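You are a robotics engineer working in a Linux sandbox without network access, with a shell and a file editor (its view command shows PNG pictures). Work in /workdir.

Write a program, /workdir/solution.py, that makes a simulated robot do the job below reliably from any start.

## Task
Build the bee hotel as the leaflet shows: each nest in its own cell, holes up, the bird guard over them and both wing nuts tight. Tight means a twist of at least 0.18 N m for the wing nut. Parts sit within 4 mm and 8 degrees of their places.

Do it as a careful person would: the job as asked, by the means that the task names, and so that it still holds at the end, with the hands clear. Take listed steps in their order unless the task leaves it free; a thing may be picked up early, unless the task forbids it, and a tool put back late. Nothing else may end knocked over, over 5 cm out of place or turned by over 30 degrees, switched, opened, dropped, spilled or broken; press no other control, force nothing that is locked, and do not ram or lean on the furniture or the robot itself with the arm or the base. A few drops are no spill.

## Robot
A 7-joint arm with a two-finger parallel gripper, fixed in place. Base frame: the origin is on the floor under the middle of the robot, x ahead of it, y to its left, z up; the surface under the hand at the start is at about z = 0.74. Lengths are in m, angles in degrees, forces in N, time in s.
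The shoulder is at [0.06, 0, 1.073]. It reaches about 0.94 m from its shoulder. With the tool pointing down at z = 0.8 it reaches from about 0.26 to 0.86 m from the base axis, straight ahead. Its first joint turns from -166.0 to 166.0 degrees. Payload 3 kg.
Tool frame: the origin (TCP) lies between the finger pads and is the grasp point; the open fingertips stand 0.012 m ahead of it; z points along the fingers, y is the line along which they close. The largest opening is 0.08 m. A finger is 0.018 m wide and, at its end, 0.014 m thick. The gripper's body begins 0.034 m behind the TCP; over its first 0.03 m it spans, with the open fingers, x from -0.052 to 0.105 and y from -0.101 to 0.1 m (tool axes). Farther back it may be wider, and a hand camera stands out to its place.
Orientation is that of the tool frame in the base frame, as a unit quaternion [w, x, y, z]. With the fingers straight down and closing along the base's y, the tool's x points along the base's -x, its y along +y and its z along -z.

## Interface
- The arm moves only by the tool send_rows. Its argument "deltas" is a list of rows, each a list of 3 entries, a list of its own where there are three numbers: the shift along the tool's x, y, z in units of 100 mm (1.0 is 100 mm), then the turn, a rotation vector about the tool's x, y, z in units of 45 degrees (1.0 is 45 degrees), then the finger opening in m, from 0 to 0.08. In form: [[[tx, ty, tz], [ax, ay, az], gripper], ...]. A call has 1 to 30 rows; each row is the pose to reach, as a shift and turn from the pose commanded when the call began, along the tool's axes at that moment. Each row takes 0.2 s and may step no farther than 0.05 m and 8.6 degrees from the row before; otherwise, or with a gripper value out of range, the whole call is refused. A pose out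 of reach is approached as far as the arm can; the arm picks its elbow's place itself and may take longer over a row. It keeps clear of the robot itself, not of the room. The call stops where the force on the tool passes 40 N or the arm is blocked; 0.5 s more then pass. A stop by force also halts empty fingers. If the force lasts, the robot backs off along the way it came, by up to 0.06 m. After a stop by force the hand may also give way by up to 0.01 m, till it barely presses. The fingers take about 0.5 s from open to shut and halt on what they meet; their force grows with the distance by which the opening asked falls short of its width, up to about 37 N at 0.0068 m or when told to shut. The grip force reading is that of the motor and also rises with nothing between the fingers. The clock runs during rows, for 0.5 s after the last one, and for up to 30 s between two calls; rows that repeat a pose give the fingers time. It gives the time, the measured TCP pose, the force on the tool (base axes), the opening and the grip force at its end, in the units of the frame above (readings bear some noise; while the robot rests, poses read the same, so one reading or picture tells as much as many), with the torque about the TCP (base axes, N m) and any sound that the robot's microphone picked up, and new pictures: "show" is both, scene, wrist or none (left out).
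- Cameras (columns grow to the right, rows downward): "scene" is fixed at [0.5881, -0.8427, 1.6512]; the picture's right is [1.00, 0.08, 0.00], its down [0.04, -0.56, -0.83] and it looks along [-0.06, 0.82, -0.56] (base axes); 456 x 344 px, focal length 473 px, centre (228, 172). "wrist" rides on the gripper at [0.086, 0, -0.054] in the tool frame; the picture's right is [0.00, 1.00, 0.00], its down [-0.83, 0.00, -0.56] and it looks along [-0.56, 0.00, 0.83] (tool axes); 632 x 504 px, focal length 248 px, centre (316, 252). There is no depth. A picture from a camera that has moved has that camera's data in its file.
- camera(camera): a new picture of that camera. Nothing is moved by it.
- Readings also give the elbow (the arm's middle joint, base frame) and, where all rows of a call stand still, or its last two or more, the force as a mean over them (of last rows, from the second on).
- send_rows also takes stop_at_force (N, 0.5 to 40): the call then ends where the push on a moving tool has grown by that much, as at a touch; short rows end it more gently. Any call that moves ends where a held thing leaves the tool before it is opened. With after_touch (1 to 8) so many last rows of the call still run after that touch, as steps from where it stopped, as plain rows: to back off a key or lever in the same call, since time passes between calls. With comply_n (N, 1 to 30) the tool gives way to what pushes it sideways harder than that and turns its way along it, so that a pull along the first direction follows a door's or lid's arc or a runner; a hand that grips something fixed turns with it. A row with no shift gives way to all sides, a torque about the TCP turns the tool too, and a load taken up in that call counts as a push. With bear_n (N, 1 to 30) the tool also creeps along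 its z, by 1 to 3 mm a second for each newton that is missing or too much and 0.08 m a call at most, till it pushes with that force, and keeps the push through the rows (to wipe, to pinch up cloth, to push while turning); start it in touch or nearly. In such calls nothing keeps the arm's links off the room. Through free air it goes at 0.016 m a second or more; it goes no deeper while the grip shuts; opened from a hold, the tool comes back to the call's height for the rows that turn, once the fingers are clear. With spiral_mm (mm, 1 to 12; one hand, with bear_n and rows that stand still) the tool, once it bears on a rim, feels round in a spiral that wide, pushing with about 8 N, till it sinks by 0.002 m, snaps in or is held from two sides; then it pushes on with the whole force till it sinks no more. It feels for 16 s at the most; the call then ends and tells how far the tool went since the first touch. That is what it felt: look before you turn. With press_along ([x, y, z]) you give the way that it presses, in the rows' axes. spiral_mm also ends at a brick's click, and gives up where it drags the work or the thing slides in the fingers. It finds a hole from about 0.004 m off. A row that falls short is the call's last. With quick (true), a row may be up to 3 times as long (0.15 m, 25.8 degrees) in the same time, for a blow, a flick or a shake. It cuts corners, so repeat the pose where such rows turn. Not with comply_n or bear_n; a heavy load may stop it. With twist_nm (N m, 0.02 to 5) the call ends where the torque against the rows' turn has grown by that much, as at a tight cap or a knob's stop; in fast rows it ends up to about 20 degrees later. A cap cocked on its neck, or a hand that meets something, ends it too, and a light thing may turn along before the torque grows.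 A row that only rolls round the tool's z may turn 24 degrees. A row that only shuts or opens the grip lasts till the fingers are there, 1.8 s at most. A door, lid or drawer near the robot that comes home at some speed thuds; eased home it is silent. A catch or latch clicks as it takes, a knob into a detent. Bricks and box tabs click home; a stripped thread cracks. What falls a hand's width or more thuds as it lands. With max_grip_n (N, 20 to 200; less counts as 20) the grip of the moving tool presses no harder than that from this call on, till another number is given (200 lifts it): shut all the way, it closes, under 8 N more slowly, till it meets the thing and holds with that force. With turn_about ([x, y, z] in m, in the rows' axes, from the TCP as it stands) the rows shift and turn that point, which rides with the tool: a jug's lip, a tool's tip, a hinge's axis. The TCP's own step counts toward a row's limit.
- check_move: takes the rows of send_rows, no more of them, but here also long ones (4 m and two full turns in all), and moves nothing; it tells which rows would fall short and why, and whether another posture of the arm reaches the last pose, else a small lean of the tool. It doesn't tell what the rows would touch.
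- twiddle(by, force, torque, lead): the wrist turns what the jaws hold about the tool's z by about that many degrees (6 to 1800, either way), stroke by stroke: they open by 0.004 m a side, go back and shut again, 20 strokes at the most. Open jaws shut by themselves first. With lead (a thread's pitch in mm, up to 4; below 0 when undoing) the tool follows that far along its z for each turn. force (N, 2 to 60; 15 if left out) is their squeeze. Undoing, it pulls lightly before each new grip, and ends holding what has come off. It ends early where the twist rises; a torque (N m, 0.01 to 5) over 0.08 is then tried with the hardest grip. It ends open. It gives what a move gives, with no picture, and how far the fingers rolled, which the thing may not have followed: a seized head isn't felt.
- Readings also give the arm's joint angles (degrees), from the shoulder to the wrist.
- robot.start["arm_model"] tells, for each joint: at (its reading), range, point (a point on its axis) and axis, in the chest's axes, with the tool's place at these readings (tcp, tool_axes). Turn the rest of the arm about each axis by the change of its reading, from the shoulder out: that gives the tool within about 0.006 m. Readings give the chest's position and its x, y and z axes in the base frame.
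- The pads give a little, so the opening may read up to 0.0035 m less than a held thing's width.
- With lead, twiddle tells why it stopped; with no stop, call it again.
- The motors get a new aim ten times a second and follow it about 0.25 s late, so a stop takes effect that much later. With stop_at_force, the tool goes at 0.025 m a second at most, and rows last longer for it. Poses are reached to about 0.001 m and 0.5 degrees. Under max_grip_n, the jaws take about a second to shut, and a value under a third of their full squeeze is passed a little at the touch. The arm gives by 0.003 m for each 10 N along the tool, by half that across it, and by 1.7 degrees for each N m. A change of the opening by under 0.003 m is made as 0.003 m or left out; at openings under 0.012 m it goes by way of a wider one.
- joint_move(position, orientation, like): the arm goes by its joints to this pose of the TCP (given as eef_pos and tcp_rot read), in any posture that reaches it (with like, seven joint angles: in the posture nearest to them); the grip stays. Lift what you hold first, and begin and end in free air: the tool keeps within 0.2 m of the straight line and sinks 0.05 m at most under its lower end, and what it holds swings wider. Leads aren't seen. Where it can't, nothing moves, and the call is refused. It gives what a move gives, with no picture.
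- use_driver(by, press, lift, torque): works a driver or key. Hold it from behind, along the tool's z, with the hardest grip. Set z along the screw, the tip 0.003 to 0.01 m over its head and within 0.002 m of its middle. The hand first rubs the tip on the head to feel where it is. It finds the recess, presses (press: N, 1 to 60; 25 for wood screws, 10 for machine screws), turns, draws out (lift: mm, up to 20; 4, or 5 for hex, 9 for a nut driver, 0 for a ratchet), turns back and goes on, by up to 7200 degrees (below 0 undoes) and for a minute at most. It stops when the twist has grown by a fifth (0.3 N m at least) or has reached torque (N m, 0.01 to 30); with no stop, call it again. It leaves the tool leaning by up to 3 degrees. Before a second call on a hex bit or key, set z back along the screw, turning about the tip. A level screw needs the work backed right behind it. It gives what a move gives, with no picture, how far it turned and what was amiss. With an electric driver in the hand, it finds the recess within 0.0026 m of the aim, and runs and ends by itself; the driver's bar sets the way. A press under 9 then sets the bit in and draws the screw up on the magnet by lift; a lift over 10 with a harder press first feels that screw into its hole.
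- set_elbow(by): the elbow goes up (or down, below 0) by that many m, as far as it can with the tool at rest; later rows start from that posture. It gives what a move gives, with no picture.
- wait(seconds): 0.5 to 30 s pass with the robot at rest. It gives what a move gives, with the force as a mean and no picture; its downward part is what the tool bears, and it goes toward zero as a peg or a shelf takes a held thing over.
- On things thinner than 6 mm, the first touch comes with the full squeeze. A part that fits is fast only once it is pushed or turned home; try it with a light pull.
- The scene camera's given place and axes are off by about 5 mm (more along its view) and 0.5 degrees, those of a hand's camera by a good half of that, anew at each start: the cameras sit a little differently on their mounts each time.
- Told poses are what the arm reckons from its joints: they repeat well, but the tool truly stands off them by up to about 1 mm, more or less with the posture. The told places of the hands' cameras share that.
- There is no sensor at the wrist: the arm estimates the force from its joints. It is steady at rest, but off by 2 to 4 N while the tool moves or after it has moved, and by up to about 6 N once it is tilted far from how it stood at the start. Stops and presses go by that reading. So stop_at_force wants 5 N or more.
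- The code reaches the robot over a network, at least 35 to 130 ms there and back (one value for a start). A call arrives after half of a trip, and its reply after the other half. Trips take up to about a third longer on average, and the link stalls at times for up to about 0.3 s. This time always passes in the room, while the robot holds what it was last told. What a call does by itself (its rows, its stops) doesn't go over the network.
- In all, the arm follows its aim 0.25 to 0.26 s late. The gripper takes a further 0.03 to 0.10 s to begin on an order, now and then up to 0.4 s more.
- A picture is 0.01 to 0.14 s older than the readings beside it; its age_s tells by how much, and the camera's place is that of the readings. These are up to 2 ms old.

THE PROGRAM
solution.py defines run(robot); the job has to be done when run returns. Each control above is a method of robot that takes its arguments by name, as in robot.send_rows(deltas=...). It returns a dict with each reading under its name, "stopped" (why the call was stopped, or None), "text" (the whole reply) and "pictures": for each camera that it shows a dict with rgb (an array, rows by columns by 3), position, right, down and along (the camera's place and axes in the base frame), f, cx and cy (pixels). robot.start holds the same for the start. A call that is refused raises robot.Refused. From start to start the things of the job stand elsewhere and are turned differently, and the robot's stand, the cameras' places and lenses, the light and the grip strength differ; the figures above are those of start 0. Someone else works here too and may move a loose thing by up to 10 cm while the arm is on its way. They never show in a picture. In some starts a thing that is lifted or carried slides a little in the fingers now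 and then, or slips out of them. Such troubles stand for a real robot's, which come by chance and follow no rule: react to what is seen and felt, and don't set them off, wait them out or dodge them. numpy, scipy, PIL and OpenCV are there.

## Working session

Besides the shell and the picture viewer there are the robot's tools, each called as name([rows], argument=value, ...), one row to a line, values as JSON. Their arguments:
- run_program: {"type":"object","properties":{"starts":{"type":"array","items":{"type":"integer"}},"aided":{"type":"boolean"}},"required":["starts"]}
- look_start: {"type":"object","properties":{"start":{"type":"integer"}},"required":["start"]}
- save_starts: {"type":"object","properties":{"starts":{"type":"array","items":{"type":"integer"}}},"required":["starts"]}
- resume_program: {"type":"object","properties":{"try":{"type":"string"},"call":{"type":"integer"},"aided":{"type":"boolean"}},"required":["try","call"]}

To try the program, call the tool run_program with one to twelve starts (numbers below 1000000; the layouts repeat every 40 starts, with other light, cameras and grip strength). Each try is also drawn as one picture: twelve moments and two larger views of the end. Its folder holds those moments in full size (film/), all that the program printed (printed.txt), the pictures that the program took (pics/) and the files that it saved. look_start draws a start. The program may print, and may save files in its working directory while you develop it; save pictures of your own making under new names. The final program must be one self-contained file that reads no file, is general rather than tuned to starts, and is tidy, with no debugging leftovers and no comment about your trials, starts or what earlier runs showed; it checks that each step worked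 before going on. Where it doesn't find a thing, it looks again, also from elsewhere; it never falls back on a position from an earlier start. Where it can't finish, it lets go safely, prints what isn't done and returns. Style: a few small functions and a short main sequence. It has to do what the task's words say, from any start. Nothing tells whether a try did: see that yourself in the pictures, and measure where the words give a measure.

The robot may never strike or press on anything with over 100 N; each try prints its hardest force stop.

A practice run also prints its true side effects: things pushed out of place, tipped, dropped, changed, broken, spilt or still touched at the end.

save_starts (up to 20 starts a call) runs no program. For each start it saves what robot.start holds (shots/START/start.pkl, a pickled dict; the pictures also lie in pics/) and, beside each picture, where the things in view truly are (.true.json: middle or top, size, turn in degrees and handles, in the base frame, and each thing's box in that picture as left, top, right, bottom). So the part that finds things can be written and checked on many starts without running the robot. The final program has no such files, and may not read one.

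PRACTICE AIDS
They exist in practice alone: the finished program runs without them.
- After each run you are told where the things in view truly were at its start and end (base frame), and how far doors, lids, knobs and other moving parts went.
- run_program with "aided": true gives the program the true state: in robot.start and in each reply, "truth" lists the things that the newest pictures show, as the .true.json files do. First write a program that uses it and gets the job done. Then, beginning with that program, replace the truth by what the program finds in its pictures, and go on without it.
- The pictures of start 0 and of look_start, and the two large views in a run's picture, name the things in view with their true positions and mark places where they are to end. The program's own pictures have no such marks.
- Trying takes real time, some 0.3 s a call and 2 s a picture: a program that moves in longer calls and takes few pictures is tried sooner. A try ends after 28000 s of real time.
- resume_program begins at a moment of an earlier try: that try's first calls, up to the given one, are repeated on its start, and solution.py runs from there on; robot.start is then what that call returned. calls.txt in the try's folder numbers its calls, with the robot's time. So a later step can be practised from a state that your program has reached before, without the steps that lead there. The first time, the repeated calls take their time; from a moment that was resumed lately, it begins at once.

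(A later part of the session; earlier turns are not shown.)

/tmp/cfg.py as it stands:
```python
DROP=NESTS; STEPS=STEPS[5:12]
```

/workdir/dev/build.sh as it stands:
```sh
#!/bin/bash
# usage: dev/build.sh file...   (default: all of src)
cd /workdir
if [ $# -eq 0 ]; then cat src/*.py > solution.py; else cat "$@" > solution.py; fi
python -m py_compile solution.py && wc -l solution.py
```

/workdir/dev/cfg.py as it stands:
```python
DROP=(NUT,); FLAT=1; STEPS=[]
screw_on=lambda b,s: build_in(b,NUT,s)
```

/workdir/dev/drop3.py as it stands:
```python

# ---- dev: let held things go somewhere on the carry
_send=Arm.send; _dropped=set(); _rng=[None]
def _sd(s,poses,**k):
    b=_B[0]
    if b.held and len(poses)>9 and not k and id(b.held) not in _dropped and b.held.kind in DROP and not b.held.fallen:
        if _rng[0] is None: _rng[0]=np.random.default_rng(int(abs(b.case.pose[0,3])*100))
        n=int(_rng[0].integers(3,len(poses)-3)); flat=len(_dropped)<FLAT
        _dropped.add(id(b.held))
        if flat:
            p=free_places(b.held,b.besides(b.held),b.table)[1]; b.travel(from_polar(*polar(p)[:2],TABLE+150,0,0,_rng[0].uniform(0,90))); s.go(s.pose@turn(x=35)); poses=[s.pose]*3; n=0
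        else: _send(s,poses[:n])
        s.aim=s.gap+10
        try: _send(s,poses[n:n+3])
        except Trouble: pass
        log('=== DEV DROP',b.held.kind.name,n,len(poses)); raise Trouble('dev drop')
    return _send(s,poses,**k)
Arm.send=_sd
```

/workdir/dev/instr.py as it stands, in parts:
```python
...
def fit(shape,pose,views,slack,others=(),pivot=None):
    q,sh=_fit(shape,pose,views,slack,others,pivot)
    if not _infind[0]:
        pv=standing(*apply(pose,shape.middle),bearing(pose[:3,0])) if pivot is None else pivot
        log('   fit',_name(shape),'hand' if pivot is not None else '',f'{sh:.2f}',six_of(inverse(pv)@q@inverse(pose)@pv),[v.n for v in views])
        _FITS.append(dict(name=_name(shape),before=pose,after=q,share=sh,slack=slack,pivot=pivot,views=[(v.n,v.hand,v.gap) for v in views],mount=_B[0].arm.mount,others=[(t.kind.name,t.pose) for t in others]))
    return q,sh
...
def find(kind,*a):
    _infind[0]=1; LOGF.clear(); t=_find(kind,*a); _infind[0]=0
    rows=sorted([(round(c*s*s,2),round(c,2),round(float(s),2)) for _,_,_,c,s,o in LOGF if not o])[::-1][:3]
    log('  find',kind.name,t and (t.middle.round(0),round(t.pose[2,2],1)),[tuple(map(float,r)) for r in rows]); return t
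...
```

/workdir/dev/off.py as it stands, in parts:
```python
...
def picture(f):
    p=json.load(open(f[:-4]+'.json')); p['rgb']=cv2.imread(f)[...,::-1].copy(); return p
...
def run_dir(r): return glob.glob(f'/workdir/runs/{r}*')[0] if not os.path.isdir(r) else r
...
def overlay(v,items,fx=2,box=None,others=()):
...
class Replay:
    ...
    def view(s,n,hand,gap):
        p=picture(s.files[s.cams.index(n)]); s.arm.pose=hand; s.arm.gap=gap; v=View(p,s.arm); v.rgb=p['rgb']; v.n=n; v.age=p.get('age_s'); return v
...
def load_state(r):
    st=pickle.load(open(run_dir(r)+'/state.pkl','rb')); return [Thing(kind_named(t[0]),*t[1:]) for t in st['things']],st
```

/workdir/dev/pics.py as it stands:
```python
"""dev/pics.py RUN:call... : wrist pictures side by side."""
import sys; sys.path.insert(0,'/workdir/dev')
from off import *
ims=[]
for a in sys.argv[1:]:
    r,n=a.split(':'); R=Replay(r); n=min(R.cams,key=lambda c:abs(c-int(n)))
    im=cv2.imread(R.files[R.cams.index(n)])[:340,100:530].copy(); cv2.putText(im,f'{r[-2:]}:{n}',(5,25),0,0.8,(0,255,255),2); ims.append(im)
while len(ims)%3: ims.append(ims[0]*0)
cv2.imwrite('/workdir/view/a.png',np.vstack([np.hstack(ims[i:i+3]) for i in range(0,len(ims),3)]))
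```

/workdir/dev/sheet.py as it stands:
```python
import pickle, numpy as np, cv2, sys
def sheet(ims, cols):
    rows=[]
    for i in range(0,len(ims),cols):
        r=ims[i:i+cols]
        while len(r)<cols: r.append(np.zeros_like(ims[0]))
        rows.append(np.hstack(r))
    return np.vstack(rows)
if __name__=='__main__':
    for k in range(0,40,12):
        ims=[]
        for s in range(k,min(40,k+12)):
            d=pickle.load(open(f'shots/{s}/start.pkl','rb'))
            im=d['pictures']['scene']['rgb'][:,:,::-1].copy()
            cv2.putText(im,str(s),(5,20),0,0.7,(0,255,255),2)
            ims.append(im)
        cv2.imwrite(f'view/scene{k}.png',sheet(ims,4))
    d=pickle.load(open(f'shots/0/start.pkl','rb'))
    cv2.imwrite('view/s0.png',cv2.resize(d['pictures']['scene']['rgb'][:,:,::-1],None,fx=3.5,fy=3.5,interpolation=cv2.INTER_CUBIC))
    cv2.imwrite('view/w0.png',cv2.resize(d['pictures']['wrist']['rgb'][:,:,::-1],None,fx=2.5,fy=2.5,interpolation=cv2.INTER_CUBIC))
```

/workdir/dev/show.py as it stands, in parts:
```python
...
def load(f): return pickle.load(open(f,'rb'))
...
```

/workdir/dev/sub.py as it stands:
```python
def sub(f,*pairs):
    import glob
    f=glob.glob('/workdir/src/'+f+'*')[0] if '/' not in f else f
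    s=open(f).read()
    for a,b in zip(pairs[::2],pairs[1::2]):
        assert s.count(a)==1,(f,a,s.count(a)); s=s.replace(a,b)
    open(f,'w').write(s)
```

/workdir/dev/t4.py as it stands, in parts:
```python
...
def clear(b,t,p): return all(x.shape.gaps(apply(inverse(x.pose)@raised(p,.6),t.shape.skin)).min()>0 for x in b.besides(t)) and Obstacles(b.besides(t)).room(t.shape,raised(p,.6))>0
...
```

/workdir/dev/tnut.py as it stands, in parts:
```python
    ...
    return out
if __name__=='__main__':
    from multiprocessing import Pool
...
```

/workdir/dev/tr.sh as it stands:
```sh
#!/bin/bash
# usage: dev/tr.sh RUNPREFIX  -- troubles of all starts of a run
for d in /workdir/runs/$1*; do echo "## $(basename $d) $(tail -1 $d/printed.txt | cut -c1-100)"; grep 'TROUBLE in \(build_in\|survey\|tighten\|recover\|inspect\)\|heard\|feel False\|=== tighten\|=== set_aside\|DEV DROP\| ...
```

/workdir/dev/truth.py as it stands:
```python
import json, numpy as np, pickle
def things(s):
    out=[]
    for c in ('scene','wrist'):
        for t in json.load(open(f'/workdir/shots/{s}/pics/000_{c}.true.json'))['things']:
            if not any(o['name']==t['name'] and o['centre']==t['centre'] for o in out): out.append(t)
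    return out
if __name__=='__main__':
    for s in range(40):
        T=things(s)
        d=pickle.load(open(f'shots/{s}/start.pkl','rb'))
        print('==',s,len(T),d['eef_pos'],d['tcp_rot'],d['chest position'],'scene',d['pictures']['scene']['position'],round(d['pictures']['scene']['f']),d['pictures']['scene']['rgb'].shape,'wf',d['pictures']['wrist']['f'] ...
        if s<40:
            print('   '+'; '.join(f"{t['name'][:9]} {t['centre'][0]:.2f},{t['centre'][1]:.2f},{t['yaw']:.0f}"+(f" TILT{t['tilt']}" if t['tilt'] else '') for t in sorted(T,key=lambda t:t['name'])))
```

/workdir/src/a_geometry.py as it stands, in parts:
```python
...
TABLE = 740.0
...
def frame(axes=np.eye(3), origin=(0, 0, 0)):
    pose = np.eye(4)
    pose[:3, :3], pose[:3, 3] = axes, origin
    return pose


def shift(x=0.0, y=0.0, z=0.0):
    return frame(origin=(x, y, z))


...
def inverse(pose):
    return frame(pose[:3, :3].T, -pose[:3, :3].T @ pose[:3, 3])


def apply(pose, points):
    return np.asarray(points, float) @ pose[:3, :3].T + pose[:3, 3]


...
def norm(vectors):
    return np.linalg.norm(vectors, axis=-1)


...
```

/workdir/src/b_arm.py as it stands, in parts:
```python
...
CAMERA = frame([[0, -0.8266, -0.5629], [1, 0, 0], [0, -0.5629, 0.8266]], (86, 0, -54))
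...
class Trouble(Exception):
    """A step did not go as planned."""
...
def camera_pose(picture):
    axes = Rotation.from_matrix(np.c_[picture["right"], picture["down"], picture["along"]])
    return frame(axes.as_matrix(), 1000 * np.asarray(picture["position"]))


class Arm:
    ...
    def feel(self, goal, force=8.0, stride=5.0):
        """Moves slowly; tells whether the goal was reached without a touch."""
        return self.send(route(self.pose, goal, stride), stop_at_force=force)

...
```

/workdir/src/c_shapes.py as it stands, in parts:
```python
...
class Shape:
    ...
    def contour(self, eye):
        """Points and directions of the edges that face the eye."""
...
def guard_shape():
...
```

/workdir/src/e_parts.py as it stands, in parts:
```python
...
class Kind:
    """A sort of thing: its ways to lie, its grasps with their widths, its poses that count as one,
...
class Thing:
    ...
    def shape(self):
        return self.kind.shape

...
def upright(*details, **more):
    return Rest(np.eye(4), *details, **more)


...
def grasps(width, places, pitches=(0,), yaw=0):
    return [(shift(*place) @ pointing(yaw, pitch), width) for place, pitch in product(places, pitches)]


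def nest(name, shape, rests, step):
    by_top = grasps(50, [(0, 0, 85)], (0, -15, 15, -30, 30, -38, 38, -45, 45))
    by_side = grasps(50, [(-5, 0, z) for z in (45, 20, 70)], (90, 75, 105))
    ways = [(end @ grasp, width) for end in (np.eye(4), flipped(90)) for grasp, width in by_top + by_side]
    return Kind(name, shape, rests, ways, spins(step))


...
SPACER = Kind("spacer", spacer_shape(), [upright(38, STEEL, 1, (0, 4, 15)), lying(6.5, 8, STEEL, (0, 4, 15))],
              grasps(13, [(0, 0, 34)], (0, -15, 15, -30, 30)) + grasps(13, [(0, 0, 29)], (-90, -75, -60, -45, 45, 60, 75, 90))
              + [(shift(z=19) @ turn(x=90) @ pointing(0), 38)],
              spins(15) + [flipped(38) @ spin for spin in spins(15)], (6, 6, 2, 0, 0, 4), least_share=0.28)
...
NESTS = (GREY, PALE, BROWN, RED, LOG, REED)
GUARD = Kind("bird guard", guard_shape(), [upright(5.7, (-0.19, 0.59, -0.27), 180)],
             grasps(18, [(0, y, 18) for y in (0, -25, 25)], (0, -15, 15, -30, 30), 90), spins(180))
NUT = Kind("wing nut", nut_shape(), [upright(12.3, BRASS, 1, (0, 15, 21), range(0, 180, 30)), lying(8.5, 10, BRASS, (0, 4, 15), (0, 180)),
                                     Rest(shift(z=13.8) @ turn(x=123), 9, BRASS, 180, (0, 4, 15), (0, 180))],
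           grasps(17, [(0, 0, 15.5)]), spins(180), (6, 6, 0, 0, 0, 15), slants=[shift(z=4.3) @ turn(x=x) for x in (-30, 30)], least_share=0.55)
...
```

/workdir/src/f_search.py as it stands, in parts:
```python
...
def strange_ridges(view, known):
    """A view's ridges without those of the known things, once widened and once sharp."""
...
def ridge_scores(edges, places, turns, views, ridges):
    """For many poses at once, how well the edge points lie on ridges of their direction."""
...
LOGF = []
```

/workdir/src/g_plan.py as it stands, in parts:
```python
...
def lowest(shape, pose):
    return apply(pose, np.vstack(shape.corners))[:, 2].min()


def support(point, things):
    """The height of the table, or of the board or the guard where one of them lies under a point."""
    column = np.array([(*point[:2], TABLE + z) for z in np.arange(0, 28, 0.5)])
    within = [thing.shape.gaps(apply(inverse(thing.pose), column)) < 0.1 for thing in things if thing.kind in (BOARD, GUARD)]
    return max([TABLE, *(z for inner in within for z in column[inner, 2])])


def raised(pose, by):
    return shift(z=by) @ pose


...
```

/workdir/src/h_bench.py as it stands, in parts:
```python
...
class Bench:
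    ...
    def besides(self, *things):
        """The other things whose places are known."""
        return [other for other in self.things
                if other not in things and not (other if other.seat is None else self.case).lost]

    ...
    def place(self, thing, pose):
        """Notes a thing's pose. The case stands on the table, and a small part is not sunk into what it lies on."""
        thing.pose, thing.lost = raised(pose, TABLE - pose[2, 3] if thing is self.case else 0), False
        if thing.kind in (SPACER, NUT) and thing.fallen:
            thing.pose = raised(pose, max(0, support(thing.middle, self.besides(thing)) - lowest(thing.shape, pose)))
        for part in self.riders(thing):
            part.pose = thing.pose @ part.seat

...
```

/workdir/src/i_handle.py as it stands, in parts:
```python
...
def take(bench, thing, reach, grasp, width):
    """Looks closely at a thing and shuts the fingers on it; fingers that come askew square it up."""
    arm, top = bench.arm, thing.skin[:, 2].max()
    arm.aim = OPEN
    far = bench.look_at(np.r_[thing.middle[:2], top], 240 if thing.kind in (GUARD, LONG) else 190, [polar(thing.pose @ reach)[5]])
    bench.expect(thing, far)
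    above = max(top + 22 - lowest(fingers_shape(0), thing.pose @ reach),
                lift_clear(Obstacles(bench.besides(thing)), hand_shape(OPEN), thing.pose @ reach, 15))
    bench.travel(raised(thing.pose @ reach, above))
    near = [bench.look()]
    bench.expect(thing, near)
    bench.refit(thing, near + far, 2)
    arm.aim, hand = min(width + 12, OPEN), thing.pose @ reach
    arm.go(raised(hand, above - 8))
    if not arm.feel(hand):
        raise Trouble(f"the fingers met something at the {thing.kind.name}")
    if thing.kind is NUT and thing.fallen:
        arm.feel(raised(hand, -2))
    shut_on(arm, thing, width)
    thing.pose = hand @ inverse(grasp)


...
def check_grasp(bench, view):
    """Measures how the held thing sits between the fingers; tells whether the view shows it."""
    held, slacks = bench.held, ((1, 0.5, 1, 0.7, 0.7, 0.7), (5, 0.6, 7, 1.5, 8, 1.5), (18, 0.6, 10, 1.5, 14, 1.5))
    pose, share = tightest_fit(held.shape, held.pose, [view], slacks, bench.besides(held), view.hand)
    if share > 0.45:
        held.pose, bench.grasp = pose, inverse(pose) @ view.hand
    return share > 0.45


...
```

```bash
cd /workdir; python - <<'EOF'
import sys; sys.path.insert(0,'dev')
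from sub import sub
sub('e_','''grasps(50, [(-5, 0, z) for z in (45, 20, 70)], (90, 75, 105))''','''grasps(50, [(0, 0, z) for z in (45, 20, 70)], (90, 75, 105))''',
'''GUARD = Kind("bird guard", guard_shape(), [upright(5.7, (-0.19, 0.59, -0.27), 180)],
''','''GUARD = Kind("bird guard", guard_shape(), [upright(5.7, (-0.19, 0.59, -0.27), 180, levels) for levels in ((0,), (10, 25, 60, 95, 125))],
''')
sub('h_','''        """Notes a thing's pose. The case stands on the table, and a small part is not sunk into what it lies on."""''',
'''        """Notes a thing's pose. The case stands on the table, and a fallen part is not sunk into what it lies on."""''',
'''        if thing.kind in (SPACER, NUT) and thing.fallen:
            thing.pose = raised(pose, max(0, support(thing.middle, self.besides(thing)) - lowest(thing.shape, pose)))
''','''        if thing.fallen:
            floor = support(thing.middle, self.besides(thing)) if thing.kind in (SPACER, NUT) else TABLE
            thing.pose = raised(pose, max(0, floor - lowest(thing.shape, pose)))
''')
sub('i_','''    if not arm.feel(hand):
        raise Trouble(f"the fingers met something at the {thing.kind.name}")''','''    if not arm.feel(hand) and arm.pose[2, 3] > hand[2, 3] + 3.5:
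        raise Trouble(f"the fingers met something at the {thing.kind.name}")''',
'''    if share > 0.45:
        held.pose, bench.grasp = pose, inverse(pose) @ view.hand
    return share > 0.45''','''    if share > 0.4:
        held.pose, bench.grasp = pose, inverse(pose) @ view.hand
    return share > 0.4''')
EOF
cat >> dev/off.py <<'EOF'
def views_of(r,calls,gap=80):
    R=Replay(r); things,st=load_state(r); R.arm.mount=st['mount']; out=[]
    for n in calls:
        p=picture(R.files[R.cams.index(n)]); out.append(R.view(n,st['bias']@camera_pose(p)@inverse(CAMERA),gap))
    return out,things,st
def true_at(r,n,name):
    T=pickle.load(open(run_dir(r)+'/truth.pkl','rb')); return [x for x in T[n] if x['name'].endswith(name)]
EOF
cat > dev/t7.py <<'EOF'
exec(open('/workdir/dev/off.py').read())
r='044_start50'
for calls,rad in (((270,272,274),200),((277,279,281),200),((283,285,287,289,291,293,295,297),800)):
    V,things,st=views_of(r,calls)
    g=[t for t in things if t.kind is GUARD][0]
    known=[t for t in things if t is not g and not t.lost]
    LOGF.clear(); t0=time.time()
    f=find(GUARD,V,known,st['table'],g.middle,rad)
    print(f and (f.middle,np.degrees(np.arccos(f.pose[2,2]))),round(time.time()-t0,1),sorted([(round(c*s*s,2),round(c,2),round(float(s),2),a) for _,a,_,c,s,o in LOGF if not o],key=lambda x:-x[0])[:4])
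print(true_at(r,274,'guard'))
EOF
python dev/t7.py
```

```text
(array([688.65, 341.84, 756.04]), np.float64(6.7927534375151755)) 4.5 [(np.float64(0.38), 0.52, 0.85, False), (np.float64(0.28), 0.39, 0.85, False), (np.float64(0.08), 0.34, 0.5, False), (np.float64(0.04), 0.26, 0.39, False)]
(array([688.8 , 341.75, 755.79]), np.float64(6.654002542486703)) 4.4 [(np.float64(0.39), 0.53, 0.85, False), (np.float64(0.21), 0.39, 0.74, False), (np.float64(0.07), 0.34, 0.46, False), (np.float64(0.06), 0.29, 0.46, False)]
(array([688.51, 342.27, 755.61]), np.float64(6.598810877538938)) 10.0 [(np.float64(0.3), 0.52, 0.75, False), (np.float64(0.16), 0.45, 0.59, False), (np.float64(0.09), 0.31, 0.53, False), (np.float64(0.04), 0.27, 0.37, False)]
[{'name': 'bird guard', 'centre': [0.689, 0.342, 0.756], 'size': [0.192, 0.143, 0.016], 'yaw': -43.0, 'tilt': 7, 'foot_top_z': [0.74, 0.773]}]
```

```bash
cd /workdir; echo 'DROP=(GUARD,); FLAT=0; STEPS=STEPS[3:5]+STEPS[-1:]; STUDS=()' > dev/cfg.py; dev/build.sh src/*.py dev/instr.py dev/drop3.py dev/cfg.py
```

```text
1706 solution.py
```

run_program(starts=[1,2,3,4,5,6], aided=true)

```text
start 1: the program ran to its end; ended at 247 s after 137 calls; force stops 0; side effects: none; picture: runs/045_start1/film.png
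truly, at the start (base frame, m): bee hotel case middle [0.39, 0.511, 0.814], turned 50.0 degrees; long divider middle [0.516, 0.315, 0.79], turned -43.0 degrees; short divider middle [0.453, 0.289, 0.79], turned -43.0 degrees; spacer middle [0.303, 0.394, 0.759], turned -159.0 degrees; short divider middle [0.414, 0.246, 0.79], turned -43.0 degrees; spacer middle [0.427, 0.272, 0.774], turned -92.0 degrees; pale nest block middle [0.13, 0.566, 0.785], turned -43.0 degrees; reed bundle middle [0.148, 0.775, 0.785], turned -78.0 degrees; red nest block middle [0.058, 0.838, 0.785], turned 170.0 degrees; grey nest block middle [0.209, 0.628, 0.785], turned 119.0 degrees; brown nest block middle [0.316, 0.848, 0.785], turned 1.0 degrees; reed bundle middle [0.096, 0.691, 0.785], turned 44.0 degrees; nest log middle [0.265, 0.352, 0.785], turned -70.0 degrees; bird guard middle [0.717, 0.414, 0.748], turned -116.0 degrees; wing nut middle [0.567, 0.183, 0.772], turned -43.0 degrees; wing nut middle [0.528, 0.14, 0.772], turned -43.0 degrees
truly, at the end (base frame, m): bee hotel case middle [0.39, 0.511, 0.814], turned 50.0 degrees; long divider middle [0.516, 0.315, 0.79], turned -43.0 degrees; short divider middle [0.453, 0.289, 0.79], turned -43.0 degrees; spacer middle [0.463, 0.448, 0.842], turned 71.0 degrees; short divider middle [0.414, 0.246, 0.79], turned -43.0 degrees; spacer middle [0.37, 0.527, 0.842], turned -31.0 degrees; pale nest block middle [0.13, 0.566, 0.785], turned -43.0 degrees; reed bundle middle [0.148, 0.775, 0.785], turned -78.0 degrees; red nest block middle [0.058, 0.838, 0.785], turned 170.0 degrees; grey nest block middle [0.209, 0.628, 0.785], turned 119.0 degrees; brown nest block middle [0.316, 0.848, 0.785], turned 1.0 degrees; reed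 bundle middle [0.096, 0.691, 0.785], turned 44.0 degrees; nest log middle [0.697, 0.044, 0.785], turned -123.0 degrees; bird guard middle [0.417, 0.488, 0.869], turned -130.0 degrees; wing nut middle [0.567, 0.183, 0.772], turned -43.0 degrees; wing nut middle [0.528, 0.14, 0.772], turned -43.0 degrees
The bee hotel is built and both wing nuts are tight.

start 2: the program ran to its end; ended at 428 s after 203 calls; force stops 0; side effects: none; picture: runs/045_start2/film.png
truly, at the start (base frame, m): bee hotel case middle [0.468, 0.384, 0.814], turned -128.0 degrees; long divider middle [0.577, 0.124, 0.79], turned -44.0 degrees; short divider middle [0.514, 0.099, 0.79], turned -44.0 degrees; spacer middle [0.637, 0.262, 0.759], turned -32.0 degrees; short divider middle [0.474, 0.057, 0.79], turned -44.0 degrees; spacer middle [0.665, 0.011, 0.774], turned -24.0 degrees; pale nest block middle [0.175, 0.412, 0.785], turned -52.0 degrees; reed bundle middle [0.104, 0.582, 0.785], turned 31.0 degrees; red nest block middle [0.289, 0.51, 0.785], turned -132.0 degrees; grey nest block middle [0.386, 0.572, 0.785], turned 47.0 degrees; brown nest block middle [0.288, 0.311, 0.785], turned 49.0 degrees; reed bundle middle [0.357, 0.232, 0.785], turned 11.0 degrees; nest log middle [0.187, 0.661, 0.785], turned 53.0 degrees; bird guard middle [0.806, 0.281, 0.748], turned 148.0 degrees; wing nut middle [0.626, -0.009, 0.772], turned -44.0 degrees; wing nut middle [0.586, -0.051, 0.772], turned -44.0 degrees
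truly, at the end (base frame, m): bee hotel case middle [0.468, 0.384, 0.814], turned -128.0 degrees; pale nest block middle [0.175, 0.412, 0.785], turned -52.0 degrees; reed bundle middle [0.104, 0.582, 0.785], turned 31.0 degrees; red nest block middle [0.289, 0.51, 0.785], turned -132.0 degrees; grey nest block middle [0.386, 0.572, 0.785], turned 47.0 degrees; brown nest block middle [0.288, 0.311, 0.785], turned 49.0 degrees; reed bundle middle [0.357, 0.232, 0.785], turned 11.0 degrees; nest log middle [0.187, 0.661, 0.785], turned 53.0 degrees
RuntimeError: dev: gave up on bird guard

start 3: the program ran to its end; ended at 173 s after 93 calls; force stops 0; side effects: none; picture: runs/045_start3/film.png
truly, at the start (base frame, m): bee hotel case middle [0.499, 0.494, 0.814], turned -63.0 degrees; long divider middle [0.617, 0.252, 0.79], turned -46.0 degrees; short divider middle [0.553, 0.229, 0.79], turned -46.0 degrees; spacer middle [0.681, 0.45, 0.759], turned -39.0 degrees; short divider middle [0.511, 0.188, 0.79], turned -46.0 degrees; spacer middle [0.4, 0.359, 0.759], turned -144.0 degrees; pale nest block middle [0.243, 0.861, 0.785], turned -135.0 degrees; reed bundle middle [0.217, 0.466, 0.785], turned 71.0 degrees; red nest block middle [0.328, 0.405, 0.785], turned -52.0 degrees; grey nest block middle [0.308, 0.667, 0.785], turned -162.0 degrees; brown nest block middle [0.054, 0.784, 0.785], turned -45.0 degrees; reed bundle middle [0.106, 0.651, 0.785], turned 116.0 degrees; nest log middle [0.18, 0.712, 0.785], turned 87.0 degrees; bird guard middle [0.739, 0.332, 0.748], turned -27.0 degrees; wing nut middle [0.662, 0.117, 0.772], turned -46.0 degrees; wing nut middle [0.62, 0.077, 0.772], turned -46.0 degrees
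truly, at the end (base frame, m): bee hotel case middle [0.499, 0.494, 0.814], turned -63.0 degrees; long divider middle [0.617, 0.252, 0.79], turned -46.0 degrees; short divider middle [0.553, 0.229, 0.79], turned -46.0 degrees; spacer middle [0.414, 0.451, 0.842], turned -71.0 degrees; short divider middle [0.511, 0.188, 0.79], turned -46.0 degrees; pale nest block middle [0.243, 0.861, 0.785], turned -135.0 degrees; reed bundle middle [0.217, 0.466, 0.785], turned 71.0 degrees; red nest block middle [0.328, 0.405, 0.785], turned -52.0 degrees; grey nest block middle [0.308, 0.667, 0.785], turned -162.0 degrees; brown nest block middle [0.054, 0.784, 0.785], turned -45.0 degrees; reed bundle middle [0.106, 0.651, 0.785], turned 116.0 degrees; nest log middle [0.18, 0.712, 0.785], turned 87.0 degrees; bird guard middle [0.468, 0.478, 0.869], turned -64.0 degrees; leaflet middle [0.656, 0.736, 0.873], turned -43.0 degrees; divider board middle [0.593, 0.187, 0.754], turned -46.0 degrees
The bee hotel is built and both wing nuts are tight.

start 4: the program ran to its end; ended at 209 s after 112 calls; force stops 0; side effects: none; picture: runs/045_start4/film.png
truly, at the start (base frame, m): bee hotel case middle [0.66, 0.111, 0.814], turned 1.0 degrees; long divider middle [0.597, -0.16, 0.79], turned -90.0 degrees; short divider middle [0.535, -0.132, 0.79], turned -90.0 degrees; spacer middle [0.443, -0.206, 0.759], turned -160.0 degrees; short divider middle [0.477, -0.132, 0.79], turned -90.0 degrees; spacer middle [0.419, -0.305, 0.759], turned -31.0 degrees; pale nest block middle [0.781, 0.443, 0.785], turned -112.0 degrees; reed bundle middle [0.514, 0.579, 0.785], turned 58.0 degrees; red nest block middle [0.614, 0.466, 0.785], turned 111.0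 degrees; grey nest block middle [0.559, 0.375, 0.785], turned -86.0 degrees; brown nest block middle [0.692, 0.348, 0.785], turned 0.0 degrees; reed bundle middle [0.565, 0.292, 0.785], turned -110.0 degrees; nest log middle [0.74, 0.578, 0.785], turned 79.0 degrees; bird guard middle [0.803, -0.17, 0.748], turned -95.0 degrees; wing nut middle [0.535, -0.288, 0.772], turned -90.0 degrees; wing nut middle [0.477, -0.288, 0.772], turned -90.0 degrees
truly, at the end (base frame, m): bee hotel case middle [0.66, 0.111, 0.814], turned 1.0 degrees; long divider middle [0.597, -0.16, 0.79], turned -90.0 degrees; short divider middle [0.535, -0.132, 0.79], turned -90.0 degrees; short divider middle [0.477, -0.132, 0.79], turned -90.0 degrees; spacer middle [0.661, 0.015, 0.842], turned 24.0 degrees; pale nest block middle [0.781, 0.443, 0.785], turned -112.0 degrees; reed bundle middle [0.514, 0.579, 0.785], turned 58.0 degrees; red nest block middle [0.614, 0.466, 0.785], turned 111.0 degrees; grey nest block middle [0.559, 0.375, 0.785], turned -86.0 degrees; brown nest block middle [0.692, 0.348, 0.785], turned 0.0 degrees; reed bundle middle [0.565, 0.292, 0.785], turned -110.0 degrees; nest log middle [0.74, 0.578, 0.785], turned 79.0 degrees; bird guard middle [0.66, 0.076, 0.869], turned 0.0 degrees; wing nut middle [0.535, -0.288, 0.772], turned -90.0 degrees; wing nut middle [0.477, -0.288, 0.772], turned -90.0 degrees; leaflet middle [0.931, 0.173, 0.873], turned -95.0 degrees
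The bee hotel is built and both wing nuts are tight.

start 5: the program ran to its end; ended at 434 s after 203 calls; force stops 0; side effects: none; picture: runs/045_start5/film.png
truly, at the start (base frame, m): bee hotel case middle [0.455, 0.539, 0.814], turned -46.0 degrees; long divider middle [0.571, 0.267, 0.79], turned -48.0 degrees; short divider middle [0.506, 0.246, 0.79], turned -48.0 degrees; spacer middle [0.705, 0.433, 0.759], turned 120.0 degrees; short divider middle [0.463, 0.208, 0.79], turned -48.0 degrees; spacer middle [0.59, 0.454, 0.759], turned 72.0 degrees; pale nest block middle [0.37, 0.704, 0.785], turned -140.0 degrees; reed bundle middle [0.078, 0.773, 0.785], turned -53.0 degrees; red nest block middle [0.341, 0.353, 0.785], turned 85.0 degrees; grey nest block middle [0.013, 0.694, 0.785], turned -28.0 degrees; brown nest block middle [0.231, 0.716, 0.785], turned 52.0 degrees; reed bundle middle [0.189, 0.633, 0.785], turned -17.0 degrees; nest log middle [0.254, 0.518, 0.785], turned -57.0 degrees; bird guard middle [0.67, 0.35, 0.748], turned -48.0 degrees; wing nut middle [0.611, 0.13, 0.772], turned -48.0 degrees; wing nut middle [0.567, 0.092, 0.772], turned -48.0 degrees
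truly, at the end (base frame, m): bee hotel case middle [0.455, 0.539, 0.814], turned -46.0 degrees; long divider middle [0.571, 0.267, 0.79], turned -48.0 degrees; short divider middle [0.506, 0.246, 0.79], turned -48.0 degrees; spacer middle [0.473, 0.557, 0.842], turned 150.0 degrees; short divider middle [0.463, 0.208, 0.79], turned -48.0 degrees; spacer middle [0.386, 0.473, 0.842], turned 161.0 degrees; pale nest block middle [0.37, 0.704, 0.785], turned -140.0 degrees; reed bundle middle [0.078, 0.773, 0.785], turned -53.0 degrees; red nest block middle [0.341, 0.353, 0.785], turned 85.0 degrees; grey nest block middle [0.013, 0.694, 0.785], turned -28.0 degrees; brown nest block middle [0.231, 0.716, 0.785], turned 52.0 degrees; reed bundle middle [0.189, 0.633, 0.785], turned -17.0 degrees; nest log middle [0.254, 0.518, 0.785], turned -57.0 degrees; bird guard middle [0.609, 0.442, 0.799], turned -26.0 degrees; wing nut middle [0.611, 0.13, 0.772], turned -48.0 degrees; wing nut middle [0.567, 0.092, 0.772], turned -48.0 degrees
RuntimeError: dev: gave up on bird guard

start 6: the program ran to its end; ended at 179 s after 99 calls; force stops 0; side effects: none; picture: runs/045_start6/film.png
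truly, at the start (base frame, m): bee hotel case middle [0.379, 0.487, 0.814], turned -48.0 degrees; long divider middle [0.497, 0.196, 0.79], turned -45.0 degrees; short divider middle [0.434, 0.171, 0.79], turned -45.0 degrees; spacer middle [0.606, 0.396, 0.759], turned 90.0 degrees; short divider middle [0.393, 0.13, 0.79], turned -45.0 degrees; spacer middle [0.276, 0.314, 0.759], turned -76.0 degrees; pale nest block middle [0.04, 0.667, 0.785], turned 171.0 degrees; reed bundle middle [0.207, 0.366, 0.785], turned 19.0 degrees; red nest block middle [0.038, 0.802, 0.785], turned -133.0 degrees; grey nest block middle [0.226, 0.625, 0.785], turned 15.0 degrees; brown nest block middle [0.112, 0.743, 0.785], turned 32.0 degrees; reed bundle middle [0.164, 0.559, 0.785], turned -160.0 degrees; nest log middle [0.128, 0.441, 0.785], turned -141.0 degrees; bird guard middle [0.601, 0.28, 0.748], turned -50.0 degrees; wing nut middle [0.544, 0.061, 0.772], turned -45.0 degrees; wing nut middle [0.503, 0.02, 0.772], turned -45.0 degrees
truly, at the end (base frame, m): bee hotel case middle [0.379, 0.487, 0.814], turned -48.0 degrees; long divider middle [0.497, 0.196, 0.79], turned -45.0 degrees; short divider middle [0.434, 0.171, 0.79], turned -45.0 degrees; short divider middle [0.393, 0.13, 0.79], turned -45.0 degrees; spacer middle [0.308, 0.421, 0.842], turned -41.0 degrees; pale nest block middle [0.04, 0.667, 0.785], turned 171.0 degrees; reed bundle middle [0.207, 0.366, 0.785], turned 19.0 degrees; red nest block middle [0.038, 0.802, 0.785], turned -133.0 degrees; grey nest block middle [0.226, 0.625, 0.785], turned 15.0 degrees; brown nest block middle [0.112, 0.743, 0.785], turned 32.0 degrees; reed bundle middle [0.164, 0.559, 0.785], turned -160.0 degrees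; nest log middle [0.128, 0.441, 0.785], turned -141.0 degrees; bird guard middle [0.353, 0.463, 0.869], turned -48.0 degrees; wing nut middle [0.544, 0.061, 0.772], turned -45.0 degrees; wing nut middle [0.503, 0.02, 0.772], turned -45.0 degrees; leaflet middle [0.555, 0.651, 0.873], turned -51.0 degrees
The bee hotel is built and both wing nuts are tight.
```

```bash
cd /workdir; dev/tr.sh 045 150 10; for s in 2 5; do grep -E "TRUE off bird|find bird|DEV DROP" runs/045_start$s/log.txt | head -9 | cut -c1-160; done
```

```text
## 045_start1 The bee hotel is built and both wing nuts are tight.
[25] aside spacer False fallen False (5.7s)|[43] aside nest log True fallen False |[80] aside spacer True fallen False (6.8s)|[109] heard: thud|[109] DEV DROP bird guard 6 18|
## 045_start2 RuntimeError: dev: gave up on bird guard
[71] DEV DROP bird guard 11 20|[80] lost ['bird guard'] (13.0s)|[87] lost ['bird guard'] (13.3s)|[137]  the bird guard is nowhere to be seen|[146] lost ['bird guard'] |[153] lost ['bird guard'] (12.3s)| if _miss[0]>1: raise RuntimeError('dev: gave up on '+t.kind.name)|RuntimeError: dev: gave up on bird guard|
## 045_start3 The bee hotel is built and both wing nuts are tight.
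[65]  the bird guard is not where it was|[84] DEV DROP bird guard 17 21|
## 045_start4 The bee hotel is built and both wing nuts are tight.
[65]  the bird guard is not where it was|[84] heard: thud|[84] DEV DROP bird guard 3 29|
## 045_start5 RuntimeError: dev: gave up on bird guard
[71] DEV DROP bird guard 9 17|[80] lost ['bird guard'] (12.0s)|[87] lost ['bird guard'] (12.3s)|[137]  the bird guard is nowhere to be seen|[146] lost ['bird guard'] |[153] lost ['bird guard'] (12.6s)| if _miss[0]>1: raise RuntimeError('dev: gave up on '+t.kind.name)|RuntimeError: dev: gave up on bird guard|
## 045_start6 The bee hotel is built and both wing nuts are tight.
[72] heard: thud|[72] DEV DROP bird guard 6 18|
[24]   find bird guard (array([806., 281., 748.]), np.float64(1.0)) [(0.5, 0.59, 0.91), (0.07, 0.28, 0.51), (0.07, 0.26, 0.53)]
[71] === DEV DROP bird guard 11 20
[76]    TRUE off bird guard [  95.59  -38.11 -107.85] at [0.6, 0.365, 0.81] tilt 35
[78]    TRUE off bird guard [  95.59  -38.11 -107.85] at [0.6, 0.365, 0.81] tilt 35
[80]    TRUE off bird guard [  95.59  -38.11 -107.85] at [0.6, 0.365, 0.81] tilt 35
[80]   find bird guard None [(0.21, 0.5, 0.65), (0.15, 0.5, 0.55), (0.15, 0.5, 0.54)]
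[83]    TRUE off bird guard [  95.59  -38.11 -107.85] at [0.6, 0.365, 0.81] tilt 35
[85]    TRUE off bird guard [  95.59  -38.11 -107.85] at [0.6, 0.365, 0.81] tilt 35
[87]    TRUE off bird guard [  95.59  -38.11 -107.85] at [0.6, 0.365, 0.81] tilt 35
[25]   find bird guard (array([669., 351., 748.]), np.float64(1.0)) [(0.4, 0.55, 0.84), (0.09, 0.27, 0.57), (0.08, 0.28, 0.54)]
[71] === DEV DROP bird guard 9 17
[76]    TRUE off bird guard [ 147.56  -59.02 -118.85] at [0.609, 0.442, 0.799] tilt 33
[78]    TRUE off bird guard [ 147.56  -59.02 -118.85] at [0.609, 0.442, 0.799] tilt 33
[80]    TRUE off bird guard [ 147.56  -59.02 -118.85] at [0.609, 0.442, 0.799] tilt 33
[80]   find bird guard None [(0.21, 0.5, 0.65), (0.2, 0.5, 0.63), (0.2, 0.5, 0.63)]
[83]    TRUE off bird guard [ 147.56  -59.02 -118.85] at [0.609, 0.442, 0.799] tilt 33
[85]    TRUE off bird guard [ 147.56  -59.02 -118.85] at [0.609, 0.442, 0.799] tilt 33
[87]    TRUE off bird guard [ 147.56  -59.02 -118.85] at [0.609, 0.442, 0.799] tilt 33
```

```bash
cd /workdir; python dev/pics.py 045_start2:76 045_start2:78 045_start2:80 045_start5:76 045_start5:78 045_start5:80
```

```text
(no output)
```

View /workdir/view/a.png

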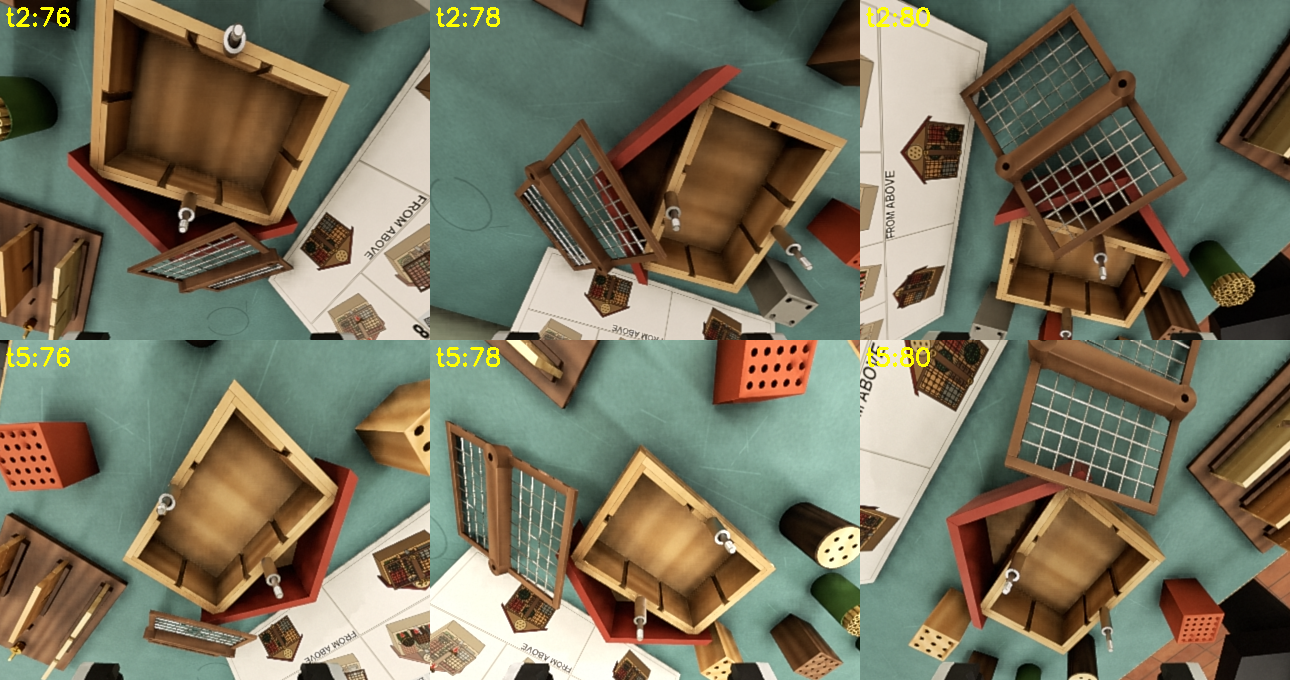

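```bash
cd /workdir; cat > dev/t7.py <<'EOF'
exec(open('/workdir/dev/off.py').read())
ims=[]
for r in ('045_start2','045_start5'):
  for calls,rad in (((76,78,80),200),((83,85,87),200)):
    V,things,st=views_of(r,calls)
    g=[t for t in things if t.kind is GUARD][0]
    known=[t for t in things if t is not g and not t.lost]
    LOGF.clear(); t0=time.time(); tr=true_at(r,80,'guard')[0]; c=1000*np.array(tr['centre'])
    f=find(GUARD,V,known,st['table'],g.middle,rad)
    print(r,tr['tilt'],c-g.middle,f and (f.middle-c,np.degrees(np.arccos(f.pose[2,2]))),round(time.time()-t0,1))
    L=sorted([x for x in LOGF if not x[5]],key=lambda x:-x[3]*x[4]**2)
    for _,a,p,cc,s,o in L[:6]: print('   ',a,round(cc,2),round(s,2),apply(p,GUARD.shape.middle)-c,round(np.degrees(np.arccos(p[2,2]))))
    if calls[0]==76: ims+=[overlay(v,[(GUARD.shape,L[0][2])],0.68) for v in V]
cv2.imwrite('/workdir/view/a.png',np.vstack([np.hstack(ims[:3]),np.hstack(ims[3:])]))
EOF
python dev/t7.py
```

```text
045_start2 35 [  95.59  -38.11 -107.85] None 14.0
    None 0.5 0.6 [ -3.03  30.54 -93.98] 109
    None 0.5 0.59 [-28.93  14.82 -60.28] 107
    None 0.5 0.56 [-28.85  14.3  -60.36] 107
    None 0.5 0.56 [-28.29  16.9  -64.77] 72
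    None 0.5 0.54 [-27.71  20.01 -48.47] 112
    None 0.5 0.52 [  -1.04   29.82 -102.74] 70
045_start2 35 [  95.59  -38.11 -107.85] None 13.6
    None 0.5 0.6 [-23.84   6.56 -42.93] 114
    None 0.5 0.59 [-30.07 -10.19 -27.53] 121
    None 0.5 0.54 [-35.35  17.09 -21.3 ] 112
    None 0.5 0.52 [-27.83 -10.7  -23.81] 119
    None 0.5 0.51 [-21.56 -10.58 -44.04] 128
    None 0.5 0.51 [-37.66  32.07 -18.96] 112
045_start5 33 [ 147.56  -59.02 -118.85] None 13.5
    None 0.5 0.64 [-109.58  130.13  -28.17] 118
    None 0.5 0.64 [-56.51  99.04 -60.25] 118
    None 0.5 0.63 [-55.15 101.68 -65.48] 117
    None 0.5 0.62 [-97.71 117.03 -24.94] 119
    None 0.5 0.61 [-56.77  95.42 -56.23] 118
    None 0.5 0.58 [-57.82  95.86 -56.26] 117
045_start5 33 [ 147.56  -59.02 -118.85] None 13.3
    None 0.5 0.64 [-91.31 138.55 -54.  ] 121
    None 0.5 0.62 [-96.73 115.43 -26.8 ] 118
    None 0.5 0.61 [-112.33  143.92  -40.53] 118
    None 0.5 0.61 [-56.75  96.13 -56.57] 117
    None 0.5 0.6 [-54.4  100.11 -64.9 ] 117
    None 0.5 0.58 [-145.13  144.58    1.68] 117
```

View /workdir/view/a.png

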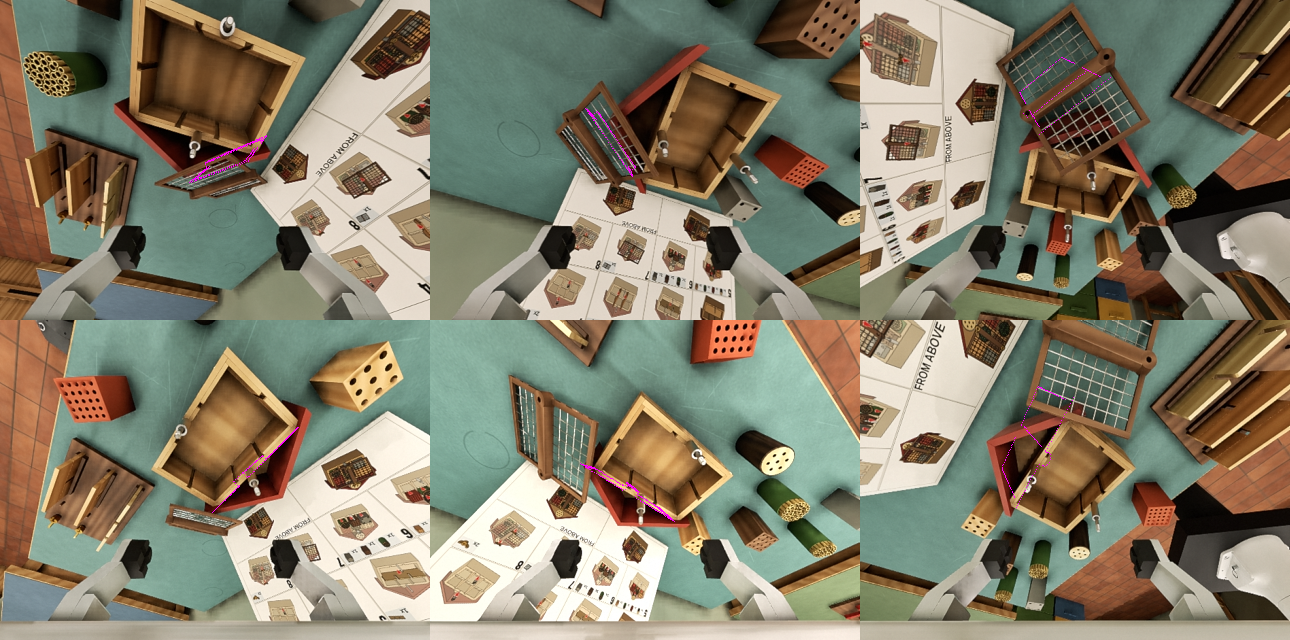

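```bash
cd /workdir; cat > dev/t8.py <<'EOF'
exec(open('/workdir/dev/off.py').read())
def tumbles2(shape, views, known, centre, tilt, batch=8000, seed=0, sig=90, n=50, start=10):
    dice = np.random.default_rng(seed)
    edges = np.float32(dice.permutation(shape.contour(np.array([1000, 1100, 1000])))[:60] - np.r_[shape.middle, 0, 0, 0])
    corners = np.vstack(shape.corners) - shape.middle
    wide, sharp = zip(*(strange_ridges(view, known) for view in views))
    count = n*batch
    turns = Rotation.from_euler("zxz", np.c_[dice.uniform(0,2*np.pi,count), np.arccos(dice.uniform(np.cos(np.radians(tilt)),1,count)), dice.uniform(0,2*np.pi,count)])
    places = np.c_[dice.normal(centre[:2], sig, (count, 2)), dice.uniform(-150, 120, count).clip(0)]
    hull=corners[ConvexHull(corners).vertices]
    def lift(places,turns): 
        return np.c_[places[:,:2], TABLE + np.maximum(places[:,2],0) - (turns.as_matrix()[:,2] @ hull.T).min(1)]
    scores = [ridge_scores(edges, lift(places[k:k + batch], turns[k:k + batch]), turns[k:k + batch], views, wide) for k in range(0, len(places), batch)]
    keep = np.argsort(-np.concatenate(scores))[:batch // 3]
    for spread in np.geomspace(start, 1.5, 15):
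        parents = np.repeat(keep, 2 * batch // len(keep))
        steps = dice.normal(0, spread, (len(parents), 6)) * (dice.random((len(parents), 6)) < 0.5)
        steps[::len(parents) // len(keep)] = 0
        places, turns = places[parents] + steps[:, :3], turns[parents] * Rotation.from_rotvec(steps[:, 3:], degrees=True)
        scores = ridge_scores(edges, lift(places,turns), turns, views, wide if spread > 4 else sharp).reshape(len(keep), -1)
        heirs = np.arange(len(keep)) * scores.shape[1] + scores.argmax(1)
        keep = heirs[np.argsort(-scores.max(1))[:int(0.72 * len(keep))]]
    places=lift(places,turns)
    return [frame(turns[k].as_matrix(), places[k]) @ shift(*-shape.middle) for k in keep]
from scipy.spatial import ConvexHull
if __name__=='__main__':
 for r in ('045_start2','045_start5'):
  for calls in ((76,78,80),(83,85,87)):
    V,things,st=views_of(r,calls)
    g=[t for t in things if t.kind is GUARD][0]
    known=[t for t in things if t is not g and not t.lost]
    tr=true_at(r,80,'guard')[0]; c=1000*np.array(tr['centre'])
    for seed in (0,1):
        t0=time.time()
        P=tumbles2(GUARD.shape,V,known,g.middle,55,seed=seed); t1=time.time()
        F=[fit(GUARD.shape,p,V,(6,6,6,5,5,5),known) for p in P]
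        F.sort(key=lambda x:-x[1])
        print(r,calls,round(t1-t0,1),[(round(float(s),2),round(norm(apply(p,GUARD.shape.middle)-c)),round(np.degrees(np.arccos(p[2,2])))) for p,s in F[:6]])
EOF
python dev/t8.py
```

```text
045_start2 (76, 78, 80) 8.5 [(0.78, 1, 35), (0.78, 1, 35), (0.67, 392, 34), (0.42, 372, 38), (0.42, 42, 47), (0.41, 42, 47)]
045_start2 (76, 78, 80) 8.5 [(0.78, 1, 35), (0.78, 1, 35), (0.78, 1, 35), (0.78, 1, 35), (0.78, 1, 35), (0.78, 1, 35)]
045_start2 (83, 85, 87) 8.2 [(0.8, 1, 35), (0.8, 1, 35), (0.8, 1, 35), (0.8, 1, 35), (0.8, 1, 35), (0.79, 1, 35)]
045_start2 (83, 85, 87) 8.2 [(0.8, 1, 35), (0.8, 1, 35), (0.79, 1, 35), (0.79, 1, 35), (0.79, 1, 35), (0.79, 1, 35)]
045_start5 (76, 78, 80) 8.3 [(0.81, 1, 33), (0.81, 1, 33), (0.53, 204, 40), (0.45, 65, 51), (0.44, 106, 51), (0.43, 156, 60)]
045_start5 (76, 78, 80) 8.5 [(0.82, 1, 33), (0.81, 1, 33), (0.81, 1, 33), (0.54, 177, 38), (0.54, 188, 40), (0.48, 219, 42)]
045_start5 (83, 85, 87) 7.5 [(0.84, 1, 33), (0.61, 202, 37), (0.59, 180, 40), (0.59, 178, 38), (0.58, 251, 38), (0.56, 197, 37)]
045_start5 (83, 85, 87) 7.5 [(0.84, 1, 33), (0.63, 207, 38), (0.61, 190, 38), (0.6, 188, 39), (0.56, 195, 50), (0.49, 163, 38)]
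```

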